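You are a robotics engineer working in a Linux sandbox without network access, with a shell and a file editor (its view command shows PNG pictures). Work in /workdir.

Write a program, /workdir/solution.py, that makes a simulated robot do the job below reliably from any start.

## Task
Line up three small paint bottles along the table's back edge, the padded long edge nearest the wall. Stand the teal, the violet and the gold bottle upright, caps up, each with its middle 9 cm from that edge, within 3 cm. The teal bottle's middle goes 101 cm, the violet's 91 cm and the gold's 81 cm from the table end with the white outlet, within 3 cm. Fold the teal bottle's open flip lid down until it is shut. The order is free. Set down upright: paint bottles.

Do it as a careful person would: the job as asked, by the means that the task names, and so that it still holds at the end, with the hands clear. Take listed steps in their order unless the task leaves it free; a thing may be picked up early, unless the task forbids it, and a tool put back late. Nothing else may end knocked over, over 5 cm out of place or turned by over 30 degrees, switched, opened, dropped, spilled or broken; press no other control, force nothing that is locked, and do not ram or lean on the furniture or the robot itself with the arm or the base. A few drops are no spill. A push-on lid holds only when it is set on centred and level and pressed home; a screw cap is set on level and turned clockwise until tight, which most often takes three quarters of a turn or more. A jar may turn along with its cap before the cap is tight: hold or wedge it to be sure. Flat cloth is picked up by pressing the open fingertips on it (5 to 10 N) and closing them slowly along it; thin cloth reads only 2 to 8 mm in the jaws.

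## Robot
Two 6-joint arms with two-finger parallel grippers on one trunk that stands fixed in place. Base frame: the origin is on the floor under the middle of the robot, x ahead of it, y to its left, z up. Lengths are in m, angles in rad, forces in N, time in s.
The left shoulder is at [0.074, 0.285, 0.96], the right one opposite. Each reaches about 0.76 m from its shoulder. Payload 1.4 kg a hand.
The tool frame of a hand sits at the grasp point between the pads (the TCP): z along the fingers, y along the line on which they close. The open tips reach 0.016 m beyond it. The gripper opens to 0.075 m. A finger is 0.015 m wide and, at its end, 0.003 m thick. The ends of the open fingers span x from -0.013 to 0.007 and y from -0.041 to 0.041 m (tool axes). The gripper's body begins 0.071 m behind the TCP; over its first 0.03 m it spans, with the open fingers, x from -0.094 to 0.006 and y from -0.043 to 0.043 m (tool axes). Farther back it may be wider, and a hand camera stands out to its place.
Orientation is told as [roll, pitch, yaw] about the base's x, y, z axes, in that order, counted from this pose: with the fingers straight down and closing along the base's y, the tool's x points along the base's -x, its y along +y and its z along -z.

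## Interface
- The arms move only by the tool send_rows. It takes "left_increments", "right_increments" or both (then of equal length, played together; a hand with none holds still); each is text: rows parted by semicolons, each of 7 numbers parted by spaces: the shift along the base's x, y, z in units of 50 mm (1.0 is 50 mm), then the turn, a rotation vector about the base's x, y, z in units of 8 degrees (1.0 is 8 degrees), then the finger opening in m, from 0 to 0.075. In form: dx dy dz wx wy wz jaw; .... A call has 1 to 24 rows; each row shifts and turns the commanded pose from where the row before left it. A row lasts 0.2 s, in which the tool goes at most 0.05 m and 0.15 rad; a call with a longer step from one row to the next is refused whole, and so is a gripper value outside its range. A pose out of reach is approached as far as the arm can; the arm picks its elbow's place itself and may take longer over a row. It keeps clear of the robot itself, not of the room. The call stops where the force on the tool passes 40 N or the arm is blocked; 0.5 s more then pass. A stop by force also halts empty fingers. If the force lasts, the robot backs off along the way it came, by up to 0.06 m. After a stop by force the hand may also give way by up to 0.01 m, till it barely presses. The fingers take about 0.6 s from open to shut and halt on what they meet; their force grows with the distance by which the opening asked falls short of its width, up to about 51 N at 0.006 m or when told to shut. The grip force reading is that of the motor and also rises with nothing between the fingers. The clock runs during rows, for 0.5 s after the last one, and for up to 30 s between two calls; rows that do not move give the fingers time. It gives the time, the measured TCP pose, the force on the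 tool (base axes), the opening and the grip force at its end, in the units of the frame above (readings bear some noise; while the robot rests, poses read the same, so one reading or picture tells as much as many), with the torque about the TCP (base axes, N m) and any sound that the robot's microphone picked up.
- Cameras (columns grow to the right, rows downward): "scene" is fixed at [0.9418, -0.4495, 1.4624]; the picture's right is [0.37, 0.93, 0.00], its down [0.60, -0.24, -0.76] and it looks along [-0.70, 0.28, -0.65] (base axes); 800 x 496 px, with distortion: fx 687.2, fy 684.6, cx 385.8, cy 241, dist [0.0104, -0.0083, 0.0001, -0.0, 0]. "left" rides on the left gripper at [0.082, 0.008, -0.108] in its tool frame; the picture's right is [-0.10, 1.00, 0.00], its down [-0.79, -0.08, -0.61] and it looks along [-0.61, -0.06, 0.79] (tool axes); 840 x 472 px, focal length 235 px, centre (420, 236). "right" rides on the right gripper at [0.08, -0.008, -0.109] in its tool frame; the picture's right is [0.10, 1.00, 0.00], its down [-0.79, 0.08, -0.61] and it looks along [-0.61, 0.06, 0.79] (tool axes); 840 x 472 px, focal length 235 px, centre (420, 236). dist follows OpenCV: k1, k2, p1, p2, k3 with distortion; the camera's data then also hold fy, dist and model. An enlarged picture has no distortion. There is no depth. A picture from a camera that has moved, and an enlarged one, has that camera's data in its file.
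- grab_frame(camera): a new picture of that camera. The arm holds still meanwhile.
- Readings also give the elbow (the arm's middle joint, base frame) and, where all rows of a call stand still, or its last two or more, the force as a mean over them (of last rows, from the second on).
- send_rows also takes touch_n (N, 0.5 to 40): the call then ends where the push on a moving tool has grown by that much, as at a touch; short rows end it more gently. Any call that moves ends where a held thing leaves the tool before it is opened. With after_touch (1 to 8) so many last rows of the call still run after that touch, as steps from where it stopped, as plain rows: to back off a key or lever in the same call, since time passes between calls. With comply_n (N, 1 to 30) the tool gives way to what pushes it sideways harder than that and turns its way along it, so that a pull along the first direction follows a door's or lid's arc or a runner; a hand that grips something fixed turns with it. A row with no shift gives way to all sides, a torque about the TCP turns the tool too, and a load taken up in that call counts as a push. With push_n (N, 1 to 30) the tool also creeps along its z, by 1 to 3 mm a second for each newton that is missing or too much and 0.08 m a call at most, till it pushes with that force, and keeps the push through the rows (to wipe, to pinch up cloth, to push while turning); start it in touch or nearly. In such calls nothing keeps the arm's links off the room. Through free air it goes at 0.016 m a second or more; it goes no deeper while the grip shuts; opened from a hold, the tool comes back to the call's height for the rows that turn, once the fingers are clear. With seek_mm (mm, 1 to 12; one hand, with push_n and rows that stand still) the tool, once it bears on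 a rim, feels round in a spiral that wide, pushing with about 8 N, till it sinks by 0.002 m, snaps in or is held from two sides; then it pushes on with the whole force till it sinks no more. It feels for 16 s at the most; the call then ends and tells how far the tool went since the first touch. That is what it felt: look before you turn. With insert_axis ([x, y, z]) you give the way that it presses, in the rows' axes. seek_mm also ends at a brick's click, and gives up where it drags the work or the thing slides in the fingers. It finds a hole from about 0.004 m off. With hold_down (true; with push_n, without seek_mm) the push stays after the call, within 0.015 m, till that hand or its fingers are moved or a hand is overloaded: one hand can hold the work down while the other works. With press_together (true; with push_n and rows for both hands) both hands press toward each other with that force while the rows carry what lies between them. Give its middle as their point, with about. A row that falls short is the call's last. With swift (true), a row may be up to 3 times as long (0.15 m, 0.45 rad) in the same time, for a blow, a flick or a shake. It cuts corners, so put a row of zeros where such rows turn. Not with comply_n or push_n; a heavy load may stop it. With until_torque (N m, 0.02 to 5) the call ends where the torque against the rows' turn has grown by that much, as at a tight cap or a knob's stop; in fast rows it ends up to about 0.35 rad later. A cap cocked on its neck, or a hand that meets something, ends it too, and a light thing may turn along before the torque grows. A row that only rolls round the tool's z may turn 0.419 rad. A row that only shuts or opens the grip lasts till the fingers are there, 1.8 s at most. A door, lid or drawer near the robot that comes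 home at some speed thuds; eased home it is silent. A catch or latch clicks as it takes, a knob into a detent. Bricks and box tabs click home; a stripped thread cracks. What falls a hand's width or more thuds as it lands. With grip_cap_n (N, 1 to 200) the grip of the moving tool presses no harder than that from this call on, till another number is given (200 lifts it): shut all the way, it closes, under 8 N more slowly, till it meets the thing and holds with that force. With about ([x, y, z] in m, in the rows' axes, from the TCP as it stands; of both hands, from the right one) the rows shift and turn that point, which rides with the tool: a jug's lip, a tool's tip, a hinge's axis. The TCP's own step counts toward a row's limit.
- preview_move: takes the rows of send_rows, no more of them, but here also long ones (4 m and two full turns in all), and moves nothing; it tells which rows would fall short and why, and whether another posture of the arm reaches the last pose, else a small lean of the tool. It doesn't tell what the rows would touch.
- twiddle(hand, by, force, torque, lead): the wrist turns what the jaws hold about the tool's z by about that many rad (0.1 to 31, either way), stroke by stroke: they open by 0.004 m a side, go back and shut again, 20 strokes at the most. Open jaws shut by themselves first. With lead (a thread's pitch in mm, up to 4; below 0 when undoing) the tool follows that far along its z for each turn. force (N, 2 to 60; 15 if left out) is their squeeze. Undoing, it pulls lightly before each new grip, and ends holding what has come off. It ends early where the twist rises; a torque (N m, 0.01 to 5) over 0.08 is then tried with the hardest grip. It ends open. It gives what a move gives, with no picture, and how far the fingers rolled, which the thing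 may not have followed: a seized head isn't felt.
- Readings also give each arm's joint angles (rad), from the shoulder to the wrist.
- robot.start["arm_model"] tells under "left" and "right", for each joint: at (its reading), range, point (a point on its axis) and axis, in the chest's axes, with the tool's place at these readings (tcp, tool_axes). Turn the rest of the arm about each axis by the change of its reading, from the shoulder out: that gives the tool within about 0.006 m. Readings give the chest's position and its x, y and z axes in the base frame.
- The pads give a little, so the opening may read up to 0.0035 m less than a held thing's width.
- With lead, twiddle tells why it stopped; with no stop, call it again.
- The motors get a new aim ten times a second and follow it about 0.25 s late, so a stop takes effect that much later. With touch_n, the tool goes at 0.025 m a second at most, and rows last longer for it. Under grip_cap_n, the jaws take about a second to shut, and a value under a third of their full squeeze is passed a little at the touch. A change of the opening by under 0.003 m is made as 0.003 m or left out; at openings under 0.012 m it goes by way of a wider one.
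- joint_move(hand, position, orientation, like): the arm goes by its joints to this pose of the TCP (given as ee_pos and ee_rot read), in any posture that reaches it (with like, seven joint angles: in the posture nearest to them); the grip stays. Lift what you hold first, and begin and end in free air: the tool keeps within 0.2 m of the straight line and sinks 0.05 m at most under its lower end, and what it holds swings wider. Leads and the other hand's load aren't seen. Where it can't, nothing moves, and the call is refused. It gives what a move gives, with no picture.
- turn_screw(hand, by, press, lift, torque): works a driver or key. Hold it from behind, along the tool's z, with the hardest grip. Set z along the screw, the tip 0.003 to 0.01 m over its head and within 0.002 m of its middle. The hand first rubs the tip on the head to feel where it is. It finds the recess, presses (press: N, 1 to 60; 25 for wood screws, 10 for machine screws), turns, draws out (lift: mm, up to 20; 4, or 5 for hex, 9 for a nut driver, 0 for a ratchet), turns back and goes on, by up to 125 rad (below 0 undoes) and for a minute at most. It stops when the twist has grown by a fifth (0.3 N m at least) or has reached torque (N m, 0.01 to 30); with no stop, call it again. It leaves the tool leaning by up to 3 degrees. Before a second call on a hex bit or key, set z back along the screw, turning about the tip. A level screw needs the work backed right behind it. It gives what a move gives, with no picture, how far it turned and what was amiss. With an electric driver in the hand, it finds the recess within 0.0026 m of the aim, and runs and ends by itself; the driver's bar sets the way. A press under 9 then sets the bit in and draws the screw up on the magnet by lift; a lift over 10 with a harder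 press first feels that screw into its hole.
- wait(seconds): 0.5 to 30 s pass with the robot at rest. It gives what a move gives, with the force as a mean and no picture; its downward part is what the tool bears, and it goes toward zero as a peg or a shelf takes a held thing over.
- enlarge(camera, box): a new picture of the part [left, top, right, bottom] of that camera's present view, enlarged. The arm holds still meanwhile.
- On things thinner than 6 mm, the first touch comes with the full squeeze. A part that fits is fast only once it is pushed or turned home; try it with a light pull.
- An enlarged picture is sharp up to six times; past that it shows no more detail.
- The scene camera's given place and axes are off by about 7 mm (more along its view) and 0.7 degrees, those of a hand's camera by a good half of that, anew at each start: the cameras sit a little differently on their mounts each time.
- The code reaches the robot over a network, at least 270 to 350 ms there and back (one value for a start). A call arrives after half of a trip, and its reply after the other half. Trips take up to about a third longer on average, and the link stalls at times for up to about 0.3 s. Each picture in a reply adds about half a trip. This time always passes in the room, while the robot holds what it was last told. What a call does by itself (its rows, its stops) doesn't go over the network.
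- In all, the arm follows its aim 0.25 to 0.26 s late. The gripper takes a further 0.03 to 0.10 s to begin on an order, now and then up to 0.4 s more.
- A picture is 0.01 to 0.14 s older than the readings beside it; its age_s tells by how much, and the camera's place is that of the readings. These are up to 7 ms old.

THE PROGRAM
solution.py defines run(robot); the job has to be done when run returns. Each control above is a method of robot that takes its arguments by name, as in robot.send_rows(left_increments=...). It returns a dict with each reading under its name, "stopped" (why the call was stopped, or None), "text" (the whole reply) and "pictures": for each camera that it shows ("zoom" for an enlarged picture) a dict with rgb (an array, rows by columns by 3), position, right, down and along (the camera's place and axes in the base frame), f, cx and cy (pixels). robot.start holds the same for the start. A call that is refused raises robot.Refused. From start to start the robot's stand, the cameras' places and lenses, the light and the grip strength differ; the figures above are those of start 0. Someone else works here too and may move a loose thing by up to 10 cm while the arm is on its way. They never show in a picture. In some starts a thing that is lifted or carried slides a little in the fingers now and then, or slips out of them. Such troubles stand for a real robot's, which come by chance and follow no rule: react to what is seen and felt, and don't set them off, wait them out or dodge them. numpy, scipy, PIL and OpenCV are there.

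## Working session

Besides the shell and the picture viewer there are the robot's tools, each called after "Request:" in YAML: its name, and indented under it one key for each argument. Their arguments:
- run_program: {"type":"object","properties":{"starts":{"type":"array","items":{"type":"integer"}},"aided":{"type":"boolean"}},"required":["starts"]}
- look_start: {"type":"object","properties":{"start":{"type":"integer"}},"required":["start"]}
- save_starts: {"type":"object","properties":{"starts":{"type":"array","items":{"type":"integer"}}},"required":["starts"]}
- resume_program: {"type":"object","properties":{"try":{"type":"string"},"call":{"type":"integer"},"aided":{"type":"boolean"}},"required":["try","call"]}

Start 0 reads:
clock: 0.0
left_ee_pos: [0.2701, 0.0302, 0.9511]
left_ee_rot: [-0.009, 0.002, -0.002]
left_force: [0.0, 0.2, -0.2]
left_torque: [0.01, 0.02, 0.0]
left_grip_width: 0.075
left_grasp_force: 0.0
left_joint angles: [0.812, 0.379, 0.0, 1.487, 1.271, 1.564, 0.81]
left_elbow: [0.1408, 0.2149, 1.2049]
right_ee_pos: [0.2145, -0.5077, 0.9958]
right_ee_rot: [-0.014, 0.003, -0.002]
right_force: [-0.1, -0.2, 0.0]
right_torque: [0.0, -0.02, 0.02]
right_grip_width: 0.075
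right_grasp_force: 0.1
right_joint angles: [-0.803, 0.051, 0.0, 1.712, 1.372, 1.583, -0.799]
right_elbow: [0.083, -0.324, 1.2238]
chest position: [0.0, 0.0, 0.9601]
chest axes: [[1.0, 0.0, 0.0], [0.0, 1.0, 0.0], [0.0, 0.0, 1.0]]
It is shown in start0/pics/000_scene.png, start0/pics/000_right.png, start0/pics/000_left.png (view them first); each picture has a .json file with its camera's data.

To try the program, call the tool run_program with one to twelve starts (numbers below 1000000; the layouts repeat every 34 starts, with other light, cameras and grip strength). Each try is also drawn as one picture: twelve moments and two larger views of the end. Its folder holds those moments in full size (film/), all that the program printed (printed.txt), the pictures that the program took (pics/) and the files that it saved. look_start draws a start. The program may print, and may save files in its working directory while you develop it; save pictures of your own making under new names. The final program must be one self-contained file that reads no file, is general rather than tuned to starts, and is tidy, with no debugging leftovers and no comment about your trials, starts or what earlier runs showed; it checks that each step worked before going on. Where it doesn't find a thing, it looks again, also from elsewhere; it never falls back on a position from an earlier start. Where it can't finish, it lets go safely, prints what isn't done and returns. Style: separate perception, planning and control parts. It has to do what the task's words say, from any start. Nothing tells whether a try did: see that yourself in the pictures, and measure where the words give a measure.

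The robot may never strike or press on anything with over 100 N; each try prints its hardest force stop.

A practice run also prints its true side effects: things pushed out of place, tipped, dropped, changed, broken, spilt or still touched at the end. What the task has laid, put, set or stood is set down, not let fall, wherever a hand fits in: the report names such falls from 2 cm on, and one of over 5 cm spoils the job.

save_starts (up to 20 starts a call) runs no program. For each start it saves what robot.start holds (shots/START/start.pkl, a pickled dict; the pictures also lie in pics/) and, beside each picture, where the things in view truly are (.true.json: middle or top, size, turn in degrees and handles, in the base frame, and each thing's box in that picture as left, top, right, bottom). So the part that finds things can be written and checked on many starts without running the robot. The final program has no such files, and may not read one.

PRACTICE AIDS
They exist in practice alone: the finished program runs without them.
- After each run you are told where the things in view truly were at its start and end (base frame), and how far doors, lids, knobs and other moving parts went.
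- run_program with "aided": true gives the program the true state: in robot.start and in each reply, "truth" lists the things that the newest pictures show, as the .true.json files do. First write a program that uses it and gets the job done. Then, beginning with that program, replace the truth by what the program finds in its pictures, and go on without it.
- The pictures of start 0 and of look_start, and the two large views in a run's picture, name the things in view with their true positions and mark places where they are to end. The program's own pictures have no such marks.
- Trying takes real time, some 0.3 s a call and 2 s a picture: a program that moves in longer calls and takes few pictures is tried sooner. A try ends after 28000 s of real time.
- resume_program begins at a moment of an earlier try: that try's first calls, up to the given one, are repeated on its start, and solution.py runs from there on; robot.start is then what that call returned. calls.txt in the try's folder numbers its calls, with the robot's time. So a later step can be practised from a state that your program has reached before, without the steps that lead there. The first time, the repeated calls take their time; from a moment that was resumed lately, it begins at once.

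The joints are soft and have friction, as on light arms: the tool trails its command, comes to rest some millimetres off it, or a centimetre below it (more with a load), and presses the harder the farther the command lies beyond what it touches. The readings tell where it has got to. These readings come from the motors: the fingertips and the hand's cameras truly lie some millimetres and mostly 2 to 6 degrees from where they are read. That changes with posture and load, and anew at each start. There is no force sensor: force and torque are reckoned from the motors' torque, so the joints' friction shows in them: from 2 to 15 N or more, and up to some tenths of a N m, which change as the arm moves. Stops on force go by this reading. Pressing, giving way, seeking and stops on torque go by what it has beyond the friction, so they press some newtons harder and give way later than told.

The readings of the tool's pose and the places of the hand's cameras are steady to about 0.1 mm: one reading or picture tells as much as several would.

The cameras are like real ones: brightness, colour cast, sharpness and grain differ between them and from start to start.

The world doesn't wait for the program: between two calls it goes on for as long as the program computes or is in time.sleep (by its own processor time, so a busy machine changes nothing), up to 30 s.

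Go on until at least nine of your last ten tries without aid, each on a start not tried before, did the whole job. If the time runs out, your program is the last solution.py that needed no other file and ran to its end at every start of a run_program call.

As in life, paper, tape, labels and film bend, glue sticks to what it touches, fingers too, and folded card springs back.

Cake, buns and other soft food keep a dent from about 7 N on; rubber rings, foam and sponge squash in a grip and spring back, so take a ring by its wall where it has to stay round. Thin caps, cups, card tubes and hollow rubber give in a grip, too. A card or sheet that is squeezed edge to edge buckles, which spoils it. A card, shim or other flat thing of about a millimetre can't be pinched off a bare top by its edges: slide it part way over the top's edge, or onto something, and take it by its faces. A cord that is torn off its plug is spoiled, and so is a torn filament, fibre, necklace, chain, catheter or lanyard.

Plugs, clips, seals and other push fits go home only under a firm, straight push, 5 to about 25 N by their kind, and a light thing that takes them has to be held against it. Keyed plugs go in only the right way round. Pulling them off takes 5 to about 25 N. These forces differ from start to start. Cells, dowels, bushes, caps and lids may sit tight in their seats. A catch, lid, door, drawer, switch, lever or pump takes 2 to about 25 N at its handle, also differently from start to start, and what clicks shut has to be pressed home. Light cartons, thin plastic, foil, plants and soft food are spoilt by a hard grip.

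```bash
cd /workdir; ls -laR . | head -50; cat start0/pics/*.json; nproc; free -g; python3 -V; python3 -c "import cv2, scipy, numpy; print(cv2.__version__, scipy.__version__, numpy.__version__)"
```

```text
.:
total 16
drwxr-xr-x  4 agent agent 4096 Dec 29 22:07 .
drwxr-xr-x 22 root  root  4096 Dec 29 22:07 ..
drwxr-xr-x  2 agent agent 4096 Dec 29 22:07 pics
drwxr-xr-x  3 agent agent 4096 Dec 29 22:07 start0

./pics:
total 8
drwxr-xr-x 2 agent agent 4096 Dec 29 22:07 .
drwxr-xr-x 4 agent agent 4096 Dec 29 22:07 ..

./start0:
total 12
drwxr-xr-x 3 agent agent 4096 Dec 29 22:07 .
drwxr-xr-x 4 agent agent 4096 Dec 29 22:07 ..
drwxr-xr-x 2 agent agent 4096 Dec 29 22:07 pics

./start0/pics:
total 1576
drwxr-xr-x 2 agent agent   4096 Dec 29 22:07 .
drwxr-xr-x 3 agent agent   4096 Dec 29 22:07 ..
-rw-r--r-- 1 agent agent    198 Jan  1  1970 000_left.json
-rw-r--r-- 1 agent agent 475991 Jan  1  1970 000_left.png
-rw-r--r-- 1 agent agent    198 Jan  1  1970 000_right.json
-rw-r--r-- 1 agent agent 619461 Jan  1  1970 000_right.png
-rw-r--r-- 1 agent agent    274 Jan  1  1970 000_scene.json
-rw-r--r-- 1 agent agent 488540 Jan  1  1970 000_scene.png
{"position": [0.1886, 0.0392, 1.0587], "right": [0.0993, 0.995, -0.0101], "down": [0.7878, -0.0724, 0.6116], "along": [0.6078, -0.0688, -0.7911], "f": 235.1, "cx": 420.0, "cy": 236.0, "age_s": 0.03}{"position": [0.1346, -0.5147, 1.106], "right": [-0.0956, 0.9953, -0.0141], "down": [0.7889, 0.0844, 0.6086], "along": [0.607, 0.0471, -0.7934], "f": 235.1, "cx": 420.0, "cy": 236.0, "age_s": 0.021}{"position": [0.9418, -0.4495, 1.4624], "right": [0.3733, 0.9277, 0.0], "down": [0.6046, -0.2433, -0.7585], "along": [-0.7036, 0.2831, -0.6517], "f": 687.2, "cx": 385.8, "cy": 241.0, "fy": 684.6, "dist": [0.0104, -0.0083, 0.0001, -0.0, 0], "model":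 "radial", "age_s": 0.045}2
               total        used        free      shared  buff/cache   available
Mem:               3           0           3           0           0           3
Swap:              0           0           0
Python 3.13.15
4.12.0 1.16.1 2.3.5
```

View /workdir/start0/pics/000_scene.png

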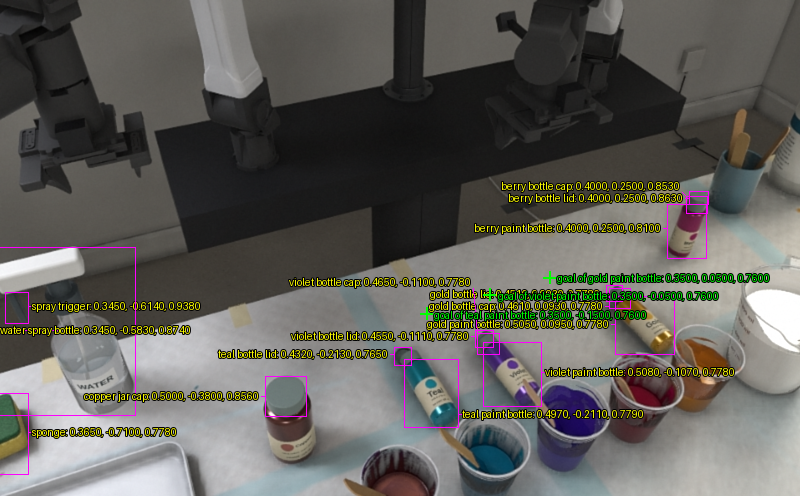

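View /workdir/start0/pics/000_right.png

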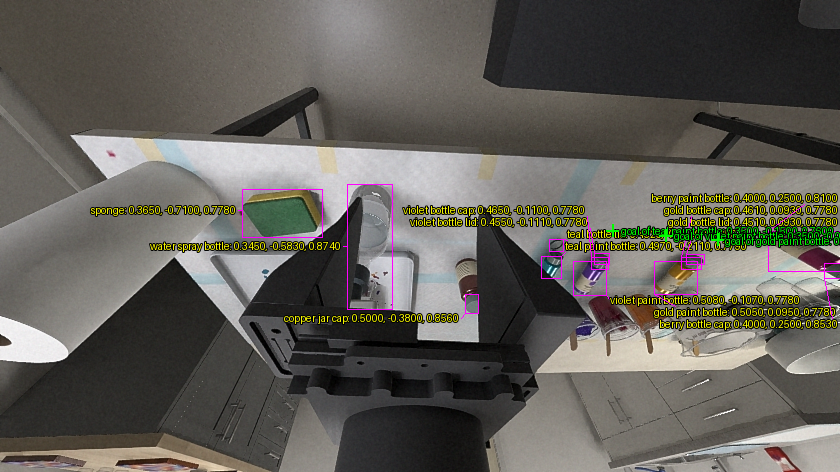

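View /workdir/start0/pics/000_left.png

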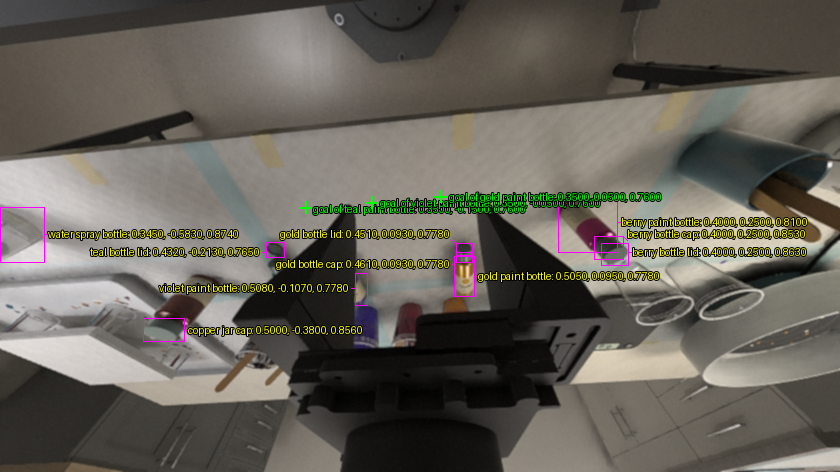

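Request:
save_starts:
  starts: [0,1,2,3,4,5,6,7,8,9,10,11,12,13,14,15,16,17,18,19]

```text
shots/0: start.pkl, pics/000_scene.true.json, pics/000_right.true.json, pics/000_left.true.json
shots/1: start.pkl, pics/000_scene.true.json, pics/000_right.true.json, pics/000_left.true.json
shots/2: start.pkl, pics/000_scene.true.json, pics/000_right.true.json, pics/000_left.true.json
shots/3: start.pkl, pics/000_scene.true.json, pics/000_right.true.json, pics/000_left.true.json
shots/4: start.pkl, pics/000_scene.true.json, pics/000_right.true.json, pics/000_left.true.json
shots/5: start.pkl, pics/000_scene.true.json, pics/000_right.true.json, pics/000_left.true.json
shots/6: start.pkl, pics/000_scene.true.json, pics/000_right.true.json, pics/000_left.true.json
shots/7: start.pkl, pics/000_scene.true.json, pics/000_right.true.json, pics/000_left.true.json
shots/8: start.pkl, pics/000_scene.true.json, pics/000_right.true.json, pics/000_left.true.json
shots/9: start.pkl, pics/000_scene.true.json, pics/000_right.true.json, pics/000_left.true.json
shots/10: start.pkl, pics/000_scene.true.json, pics/000_right.true.json, pics/000_left.true.json
shots/11: start.pkl, pics/000_scene.true.json, pics/000_right.true.json, pics/000_left.true.json
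shots/12: start.pkl, pics/000_scene.true.json, pics/000_right.true.json, pics/000_left.true.json
shots/13: start.pkl, pics/000_scene.true.json, pics/000_right.true.json, pics/000_left.true.json
shots/14: start.pkl, pics/000_scene.true.json, pics/000_right.true.json, pics/000_left.true.json
shots/15: start.pkl, pics/000_scene.true.json, pics/000_right.true.json, pics/000_left.true.json
shots/16: start.pkl, pics/000_scene.true.json, pics/000_right.true.json, pics/000_left.true.json
shots/17: start.pkl, pics/000_scene.true.json, pics/000_right.true.json, pics/000_left.true.json
shots/18: start.pkl, pics/000_scene.true.json, pics/000_right.true.json, pics/000_left.true.json
shots/19: start.pkl, pics/000_scene.true.json, pics/000_right.true.json, pics/000_left.true.json
```

Request:
look_start:
  start: 1

```text
clock: 0.0
left_ee_pos: [0.3131, 0.1209, 0.9506]
left_ee_rot: [-0.002, -0.012, 0.0]
left_force: [-0.2, 0.3, 0.0]
left_torque: [0.04, 0.0, -0.02]
left_grip_width: 0.0751
left_grasp_force: 0.0
left_joint angles: [0.545, 0.279, 0.0, 1.62, 1.23, 1.576, 0.545]
left_elbow: [0.1389, 0.2522, 1.2139]
right_ee_pos: [0.3542, -0.1745, 0.9503]
right_ee_rot: [-0.002, -0.003, 0.004]
right_force: [-0.4, 1.1, -0.1]
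right_torque: [-0.01, -0.02, -0.02]
right_grip_width: 0.0751
right_grasp_force: 0.0
right_joint angles: [0.358, 0.342, 0.0, 1.539, 1.257, 1.574, 0.353]
right_elbow: [0.162, -0.2619, 1.209]
chest position: [0.0, 0.0, 0.96]
chest axes: [[1.0, 0.0, 0.0], [0.0, 1.0, 0.0], [0.0, 0.0, 1.0]]
pictures: runs/002_start1/pics/000_scene.png, runs/002_start1/pics/000_right.png, runs/002_start1/pics/000_left.png
```

```bash
cd /workdir; ls shots/0 shots/0/pics; cat shots/0/pics/000_scene.true.json; echo; python3 -c "
import pickle
s=pickle.load(open('shots/0/start.pkl','rb'))
for k,v in s.items():
    if k=='pictures':
        for c,p in v.items():
            print(c,{a:(b.shape if a=='rgb' else b) for a,b in p.items()})
    else: print(k,repr(v))
"
```

```text
shots/0:
pics
start.pkl

shots/0/pics:
000_left.json
000_left.png
000_left.true.json
000_right.json
000_right.png
000_right.true.json
000_scene.json
000_scene.png
000_scene.true.json
{"time_s": 0.0, "things": [{"name": "teal paint bottle", "centre": [0.497, -0.211, 0.779], "size": [0.033, 0.033, 0.096], "yaw": 92.0, "tilt": 89, "foot_top_z": [0.762, 0.796], "box": [404, 359, 458, 427]}, {"name": "padded table back", "top": [0.335, -0.05, 0.762], "size": [0.72, 0.12], "yaw": 90.0}, {"name": "teal bottle lid", "centre": [0.432, -0.213, 0.765], "handles": [[0.417, -0.213, 0.764]], "moves": "turns", "axis": [0.04, -1.0, 0.0], "pivot": [0.445, -0.212, 0.766], "now": 87.5, "shut_open": [0.0, 150.0], "box": [394, 347, 411, 365]}, {"name": "violet paint bottle", "centre": [0.508, -0.107, 0.778], "size": [0.033, 0.033, 0.096], "yaw": 94.0, "tilt": 90, "foot_top_z": [0.761, 0.795], "box": [483, 342, 541, 406]}, {"name": "gold paint bottle", "centre": [0.505, 0.095, 0.778], "size": [0.033, 0.033, 0.096], "yaw": 92.0, "tilt": 90, "foot_top_z":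 [0.761, 0.795], "box": [615, 296, 674, 354]}, {"name": "spray trigger", "centre": [0.345, -0.614, 0.938], "handles": [[0.345, -0.617, 0.934]], "moves": "turns", "axis": [1.0, 0.0, 0.0], "pivot": [0.345, -0.613, 0.965], "now": -0.0, "shut_open": [0.0, 20.0], "box": [5, 292, 28, 323]}, {"name": "water spray bottle", "centre": [0.345, -0.583, 0.874], "size": [0.091, 0.066, 0.225], "yaw": 90.0, "tilt": 0, "foot_top_z": [0.762, 0.987], "box": [-16, 247, 135, 415]}, {"name": "gold bottle lid", "centre": [0.451, 0.093, 0.778], "handles": [[0.45, 0.093, 0.792]], "moves": "turns", "axis": [0.04, -1.0, 0.0], "pivot": [0.453, 0.093, 0.764], "now": 0.0, "shut_open": [0.0, 150.0], "box": [606, 285, 622, 301]}, {"name": "gold bottle cap", "centre": [0.461, 0.093, 0.778], "size": [0.026, 0.026, 0.015], "yaw": 92.0, "tilt": 90, "foot_top_z": [0.765, 0.791], "box": [609, 288, 630, 308]}, {"name": "berry bottle lid", "centre": [0.4, 0.25, 0.863], "handles": [[0.414, 0.25, 0.865]], "moves": "turns", "axis": [0.0, -1.0, 0.0], "pivot": [0.387, 0.25, 0.861], "now": -0.0, "shut_open": [0.0, 150.0], "box": [689, 191, 708, 204]}, {"name": "berry bottle cap", "centre": [0.4, 0.25, 0.853], "size": [0.026, 0.026, 0.015], "yaw": 90.0, "tilt": 0, "foot_top_z": [0.846, 0.861], "box": [686, 196, 707, 213]}, {"name": "violet bottle lid", "centre": [0.455, -0.111, 0.778], "handles": [[0.454, -0.111, 0.792]], "moves": "turns", "axis": [0.08, -1.0, 0.0], "pivot": [0.457, -0.111, 0.764], "now": 0.0, "shut_open": [0.0, 150.0], "box": [475, 330, 493, 347]}, {"name": "berry paint bottle", "centre": [0.4, 0.25, 0.81], "size": [0.033, 0.033, 0.096], "yaw": 90.0, "tilt": 0, "foot_top_z": [0.762, 0.857], "box": [667, 204, 706, 258]}, {"name": "violet bottle cap", "centre": [0.465, -0.11, 0.778], "size": [0.026, 0.026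, 0.015], "yaw": 94.0, "tilt": 90, "foot_top_z": [0.765, 0.791], "box": [477, 333, 499, 354]}, {"name": "sponge", "centre": [0.365, -0.71, 0.778], "corners": [[0.328, -0.671, 0.765], [0.343, -0.759, 0.765], [0.402, -0.749, 0.765], [0.387, -0.661, 0.779]], "top_z": 0.794, "box": [-32, 393, 28, 474]}, {"name": "copper jar cap", "centre": [0.5, -0.38, 0.856], "size": [0.042, 0.042, 0.015], "yaw": 90.0, "tilt": 0, "foot_top_z": [0.848, 0.863], "box": [265, 376, 306, 416]}]}
stopped None
text 'clock: 0.0\nleft_ee_pos: [0.2701, 0.0302, 0.9511]\nleft_ee_rot: [-0.009, 0.002, -0.002]\nleft_force: [0.0, 0.2, -0.2]\nleft_torque: [0.01, 0.02, 0.0]\nleft_grip_width: 0.075\nleft_grasp_force: 0.0\nleft_joint angles: [0.812, 0.379, 0.0, 1.487, 1.271, 1.564, 0.81]\nleft_elbow: [0.1408, 0.2149, 1.2049]\nright_ee_pos: [0.2145, -0.5077, 0.9958]\nright_ee_rot: [-0.014, 0.003, -0.002]\nright_force: [-0.1, -0.2, 0.0]\nright_torque: [0.0, -0.02, 0.02]\nright_grip_width: 0.075\nright_grasp_force: 0.1\nright_joint angles: [-0.803, 0.051, 0.0, 1.712, 1.372, 1.583, -0.799]\nright_elbow: [0.083, -0.324, 1.2238]\nchest position: [0.0, 0.0, 0.9601]\nchest axes: [[1.0, 0.0, 0.0], [0.0, 1.0, 0.0], [0.0, 0.0, 1.0]]'
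clock 0.0
left_ee_pos [0.2701, 0.0302, 0.9511]
left_ee_rot [-0.009, 0.002, -0.002]
left_force [0.0, 0.2, -0.2]
left_torque [0.01, 0.02, 0.0]
left_grip_width 0.075
left_grasp_force 0.0
left_joint angles [0.812, 0.379, 0.0, 1.487, 1.271, 1.564, 0.81]
left_elbow [0.1408, 0.2149, 1.2049]
right_ee_pos [0.2145, -0.5077, 0.9958]
right_ee_rot [-0.014, 0.003, -0.002]
right_force [-0.1, -0.2, 0.0]
right_torque [0.0, -0.02, 0.02]
right_grip_width 0.075
right_grasp_force 0.1
right_joint angles [-0.803, 0.051, 0.0, 1.712, 1.372, 1.583, -0.799]
right_elbow [0.083, -0.324, 1.2238]
chest position [0.0, 0.0, 0.9601]
chest axes [[1.0, 0.0, 0.0], [0.0, 1.0, 0.0], [0.0, 0.0, 1.0]]
scene {'position': array([ 0.9418, -0.4495,  1.4624]), 'right': array([0.3733, 0.9277, 0.    ]), 'down': array([ 0.6046, -0.2433, -0.7585]), 'along': array([-0.7036,  0.2831, -0.6517]), 'f': 687.2, 'cx': 385.8, 'cy': 241.0, 'fy': 684.6, 'dist': array([ 0.0104, -0.0083,  0.0001, -0.    ,  0.    ]), 'model': 'radial', 'age_s': 0.045, 'rgb': (496, 800, 3)}
right {'position': array([ 0.1346, -0.5147,  1.106 ]), 'right': array([-0.0956,  0.9953, -0.0141]), 'down': array([0.7889, 0.0844, 0.6086]), 'along': array([ 0.607 ,  0.0471, -0.7934]), 'f': 235.1, 'cx': 420.0, 'cy': 236.0, 'age_s': 0.021, 'rgb': (472, 840, 3)}
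left {'position': array([0.1886, 0.0392, 1.0587]), 'right': array([ 0.0993,  0.995 , -0.0101]), 'down': array([ 0.7878, -0.0724,  0.6116]), 'along': array([ 0.6078, -0.0688, -0.7911]), 'f': 235.1, 'cx': 420.0, 'cy': 236.0, 'age_s': 0.03, 'rgb': (472, 840, 3)}
arm_model {'left': {'at': [0.8121, 0.37821, 0.0, 1.48789, 1.27008, 1.56364, 0.80983], 'range': [[-2.58309, 3.01942], [-1.53589, 2.05949], [0.0, 0.0], [0.03491, 3.05433], [-1.53589, 1.53589], [0.03491, 3.10669], [-2.05949, 2.05949]], 'point': [[0.06, 0.3, -0.0409], [0.0737, 0.2855, 0.0], [0.0737, 0.2855, 0.0], [0.1408, 0.2147, 0.2453], [0.3141, 0.0319, 0.2314], [0.3415, 0.003, 0.1577], [0.3143, 0.0313, 0.1221]], 'axis': [[0.0, 0.0, -1.0], [0.7258, 0.6879, 0.0], [0.0, 0.0, 0.0], [0.7258, 0.6879, 0.0], [0.7258, 0.6879, 0.0], [0.6879, -0.7258, 0.0054], [0.0015, 0.0088, 1.0]], 'slides': [False, False, False, False, False, False, False], 'tcp': [0.2701, 0.0303, -0.0088], 'tool_axes': [[-1.0, 0.0023, 0.0015], [0.0023, 1.0, -0.0088], [-0.0015, -0.0088, -1.0]]}, 'right': {'at': [-0.80215, 0.05149, 0.0, 1.71164, 1.37113, 1.58214, -0.79971], 'range': [[-2.58309, 3.01942], [-1.53589, 2.05949], [0.0, 0.0], [0.03491, 3.05433], [-1.53589, 1.53589], [0.03491, 3.10669], [-2.05949, 2.05949]], 'point': [[0.06, -0.3, -0.0409], [0.0739, -0.3144, 0.0], [0.0739, -0.3144, 0.0], [0.0834, -0.3241, 0.2637], [0.2585, -0.5053, 0.2757], [0.2863, -0.5341, 0.202], [0.2588, -0.5061, 0.1664]], 'axis': [[0.0, 0.0, 1.0], [0.7189, 0.6951, 0.0], [0.0, 0.0, 0.0], [0.7189, 0.6951, 0.0], [0.7189, 0.6951, 0.0], [-0.6951, 0.7189, -0.0075], [-0.003, -0.0133, -0.9999]], 'slides': [False, False, False, False, False, False, False], 'tcp': [0.2144, -0.5078, 0.0356], 'tool_axes': [[-1.0, 0.0026, 0.003], [0.0026, 0.9999, -0.0133], [-0.003, -0.0133, -0.9999]]}}
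```

Request:
save_starts:
  starts: [20,21,22,23,24,25,26,27,28,29,30,31,32,33]

```text
shots/20: start.pkl, pics/000_scene.true.json, pics/000_right.true.json, pics/000_left.true.json
shots/21: start.pkl, pics/000_scene.true.json, pics/000_right.true.json, pics/000_left.true.json
shots/22: start.pkl, pics/000_scene.true.json, pics/000_right.true.json, pics/000_left.true.json
shots/23: start.pkl, pics/000_scene.true.json, pics/000_right.true.json, pics/000_left.true.json
shots/24: start.pkl, pics/000_scene.true.json, pics/000_right.true.json, pics/000_left.true.json
shots/25: start.pkl, pics/000_scene.true.json, pics/000_right.true.json, pics/000_left.true.json
shots/26: start.pkl, pics/000_scene.true.json, pics/000_right.true.json, pics/000_left.true.json
shots/27: start.pkl, pics/000_scene.true.json, pics/000_right.true.json, pics/000_left.true.json
shots/28: start.pkl, pics/000_scene.true.json, pics/000_right.true.json, pics/000_left.true.json
shots/29: start.pkl, pics/000_scene.true.json, pics/000_right.true.json, pics/000_left.true.json
shots/30: start.pkl, pics/000_scene.true.json, pics/000_right.true.json, pics/000_left.true.json
shots/31: start.pkl, pics/000_scene.true.json, pics/000_right.true.json, pics/000_left.true.json
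shots/32: start.pkl, pics/000_scene.true.json, pics/000_right.true.json, pics/000_left.true.json
shots/33: start.pkl, pics/000_scene.true.json, pics/000_right.true.json, pics/000_left.true.json
```

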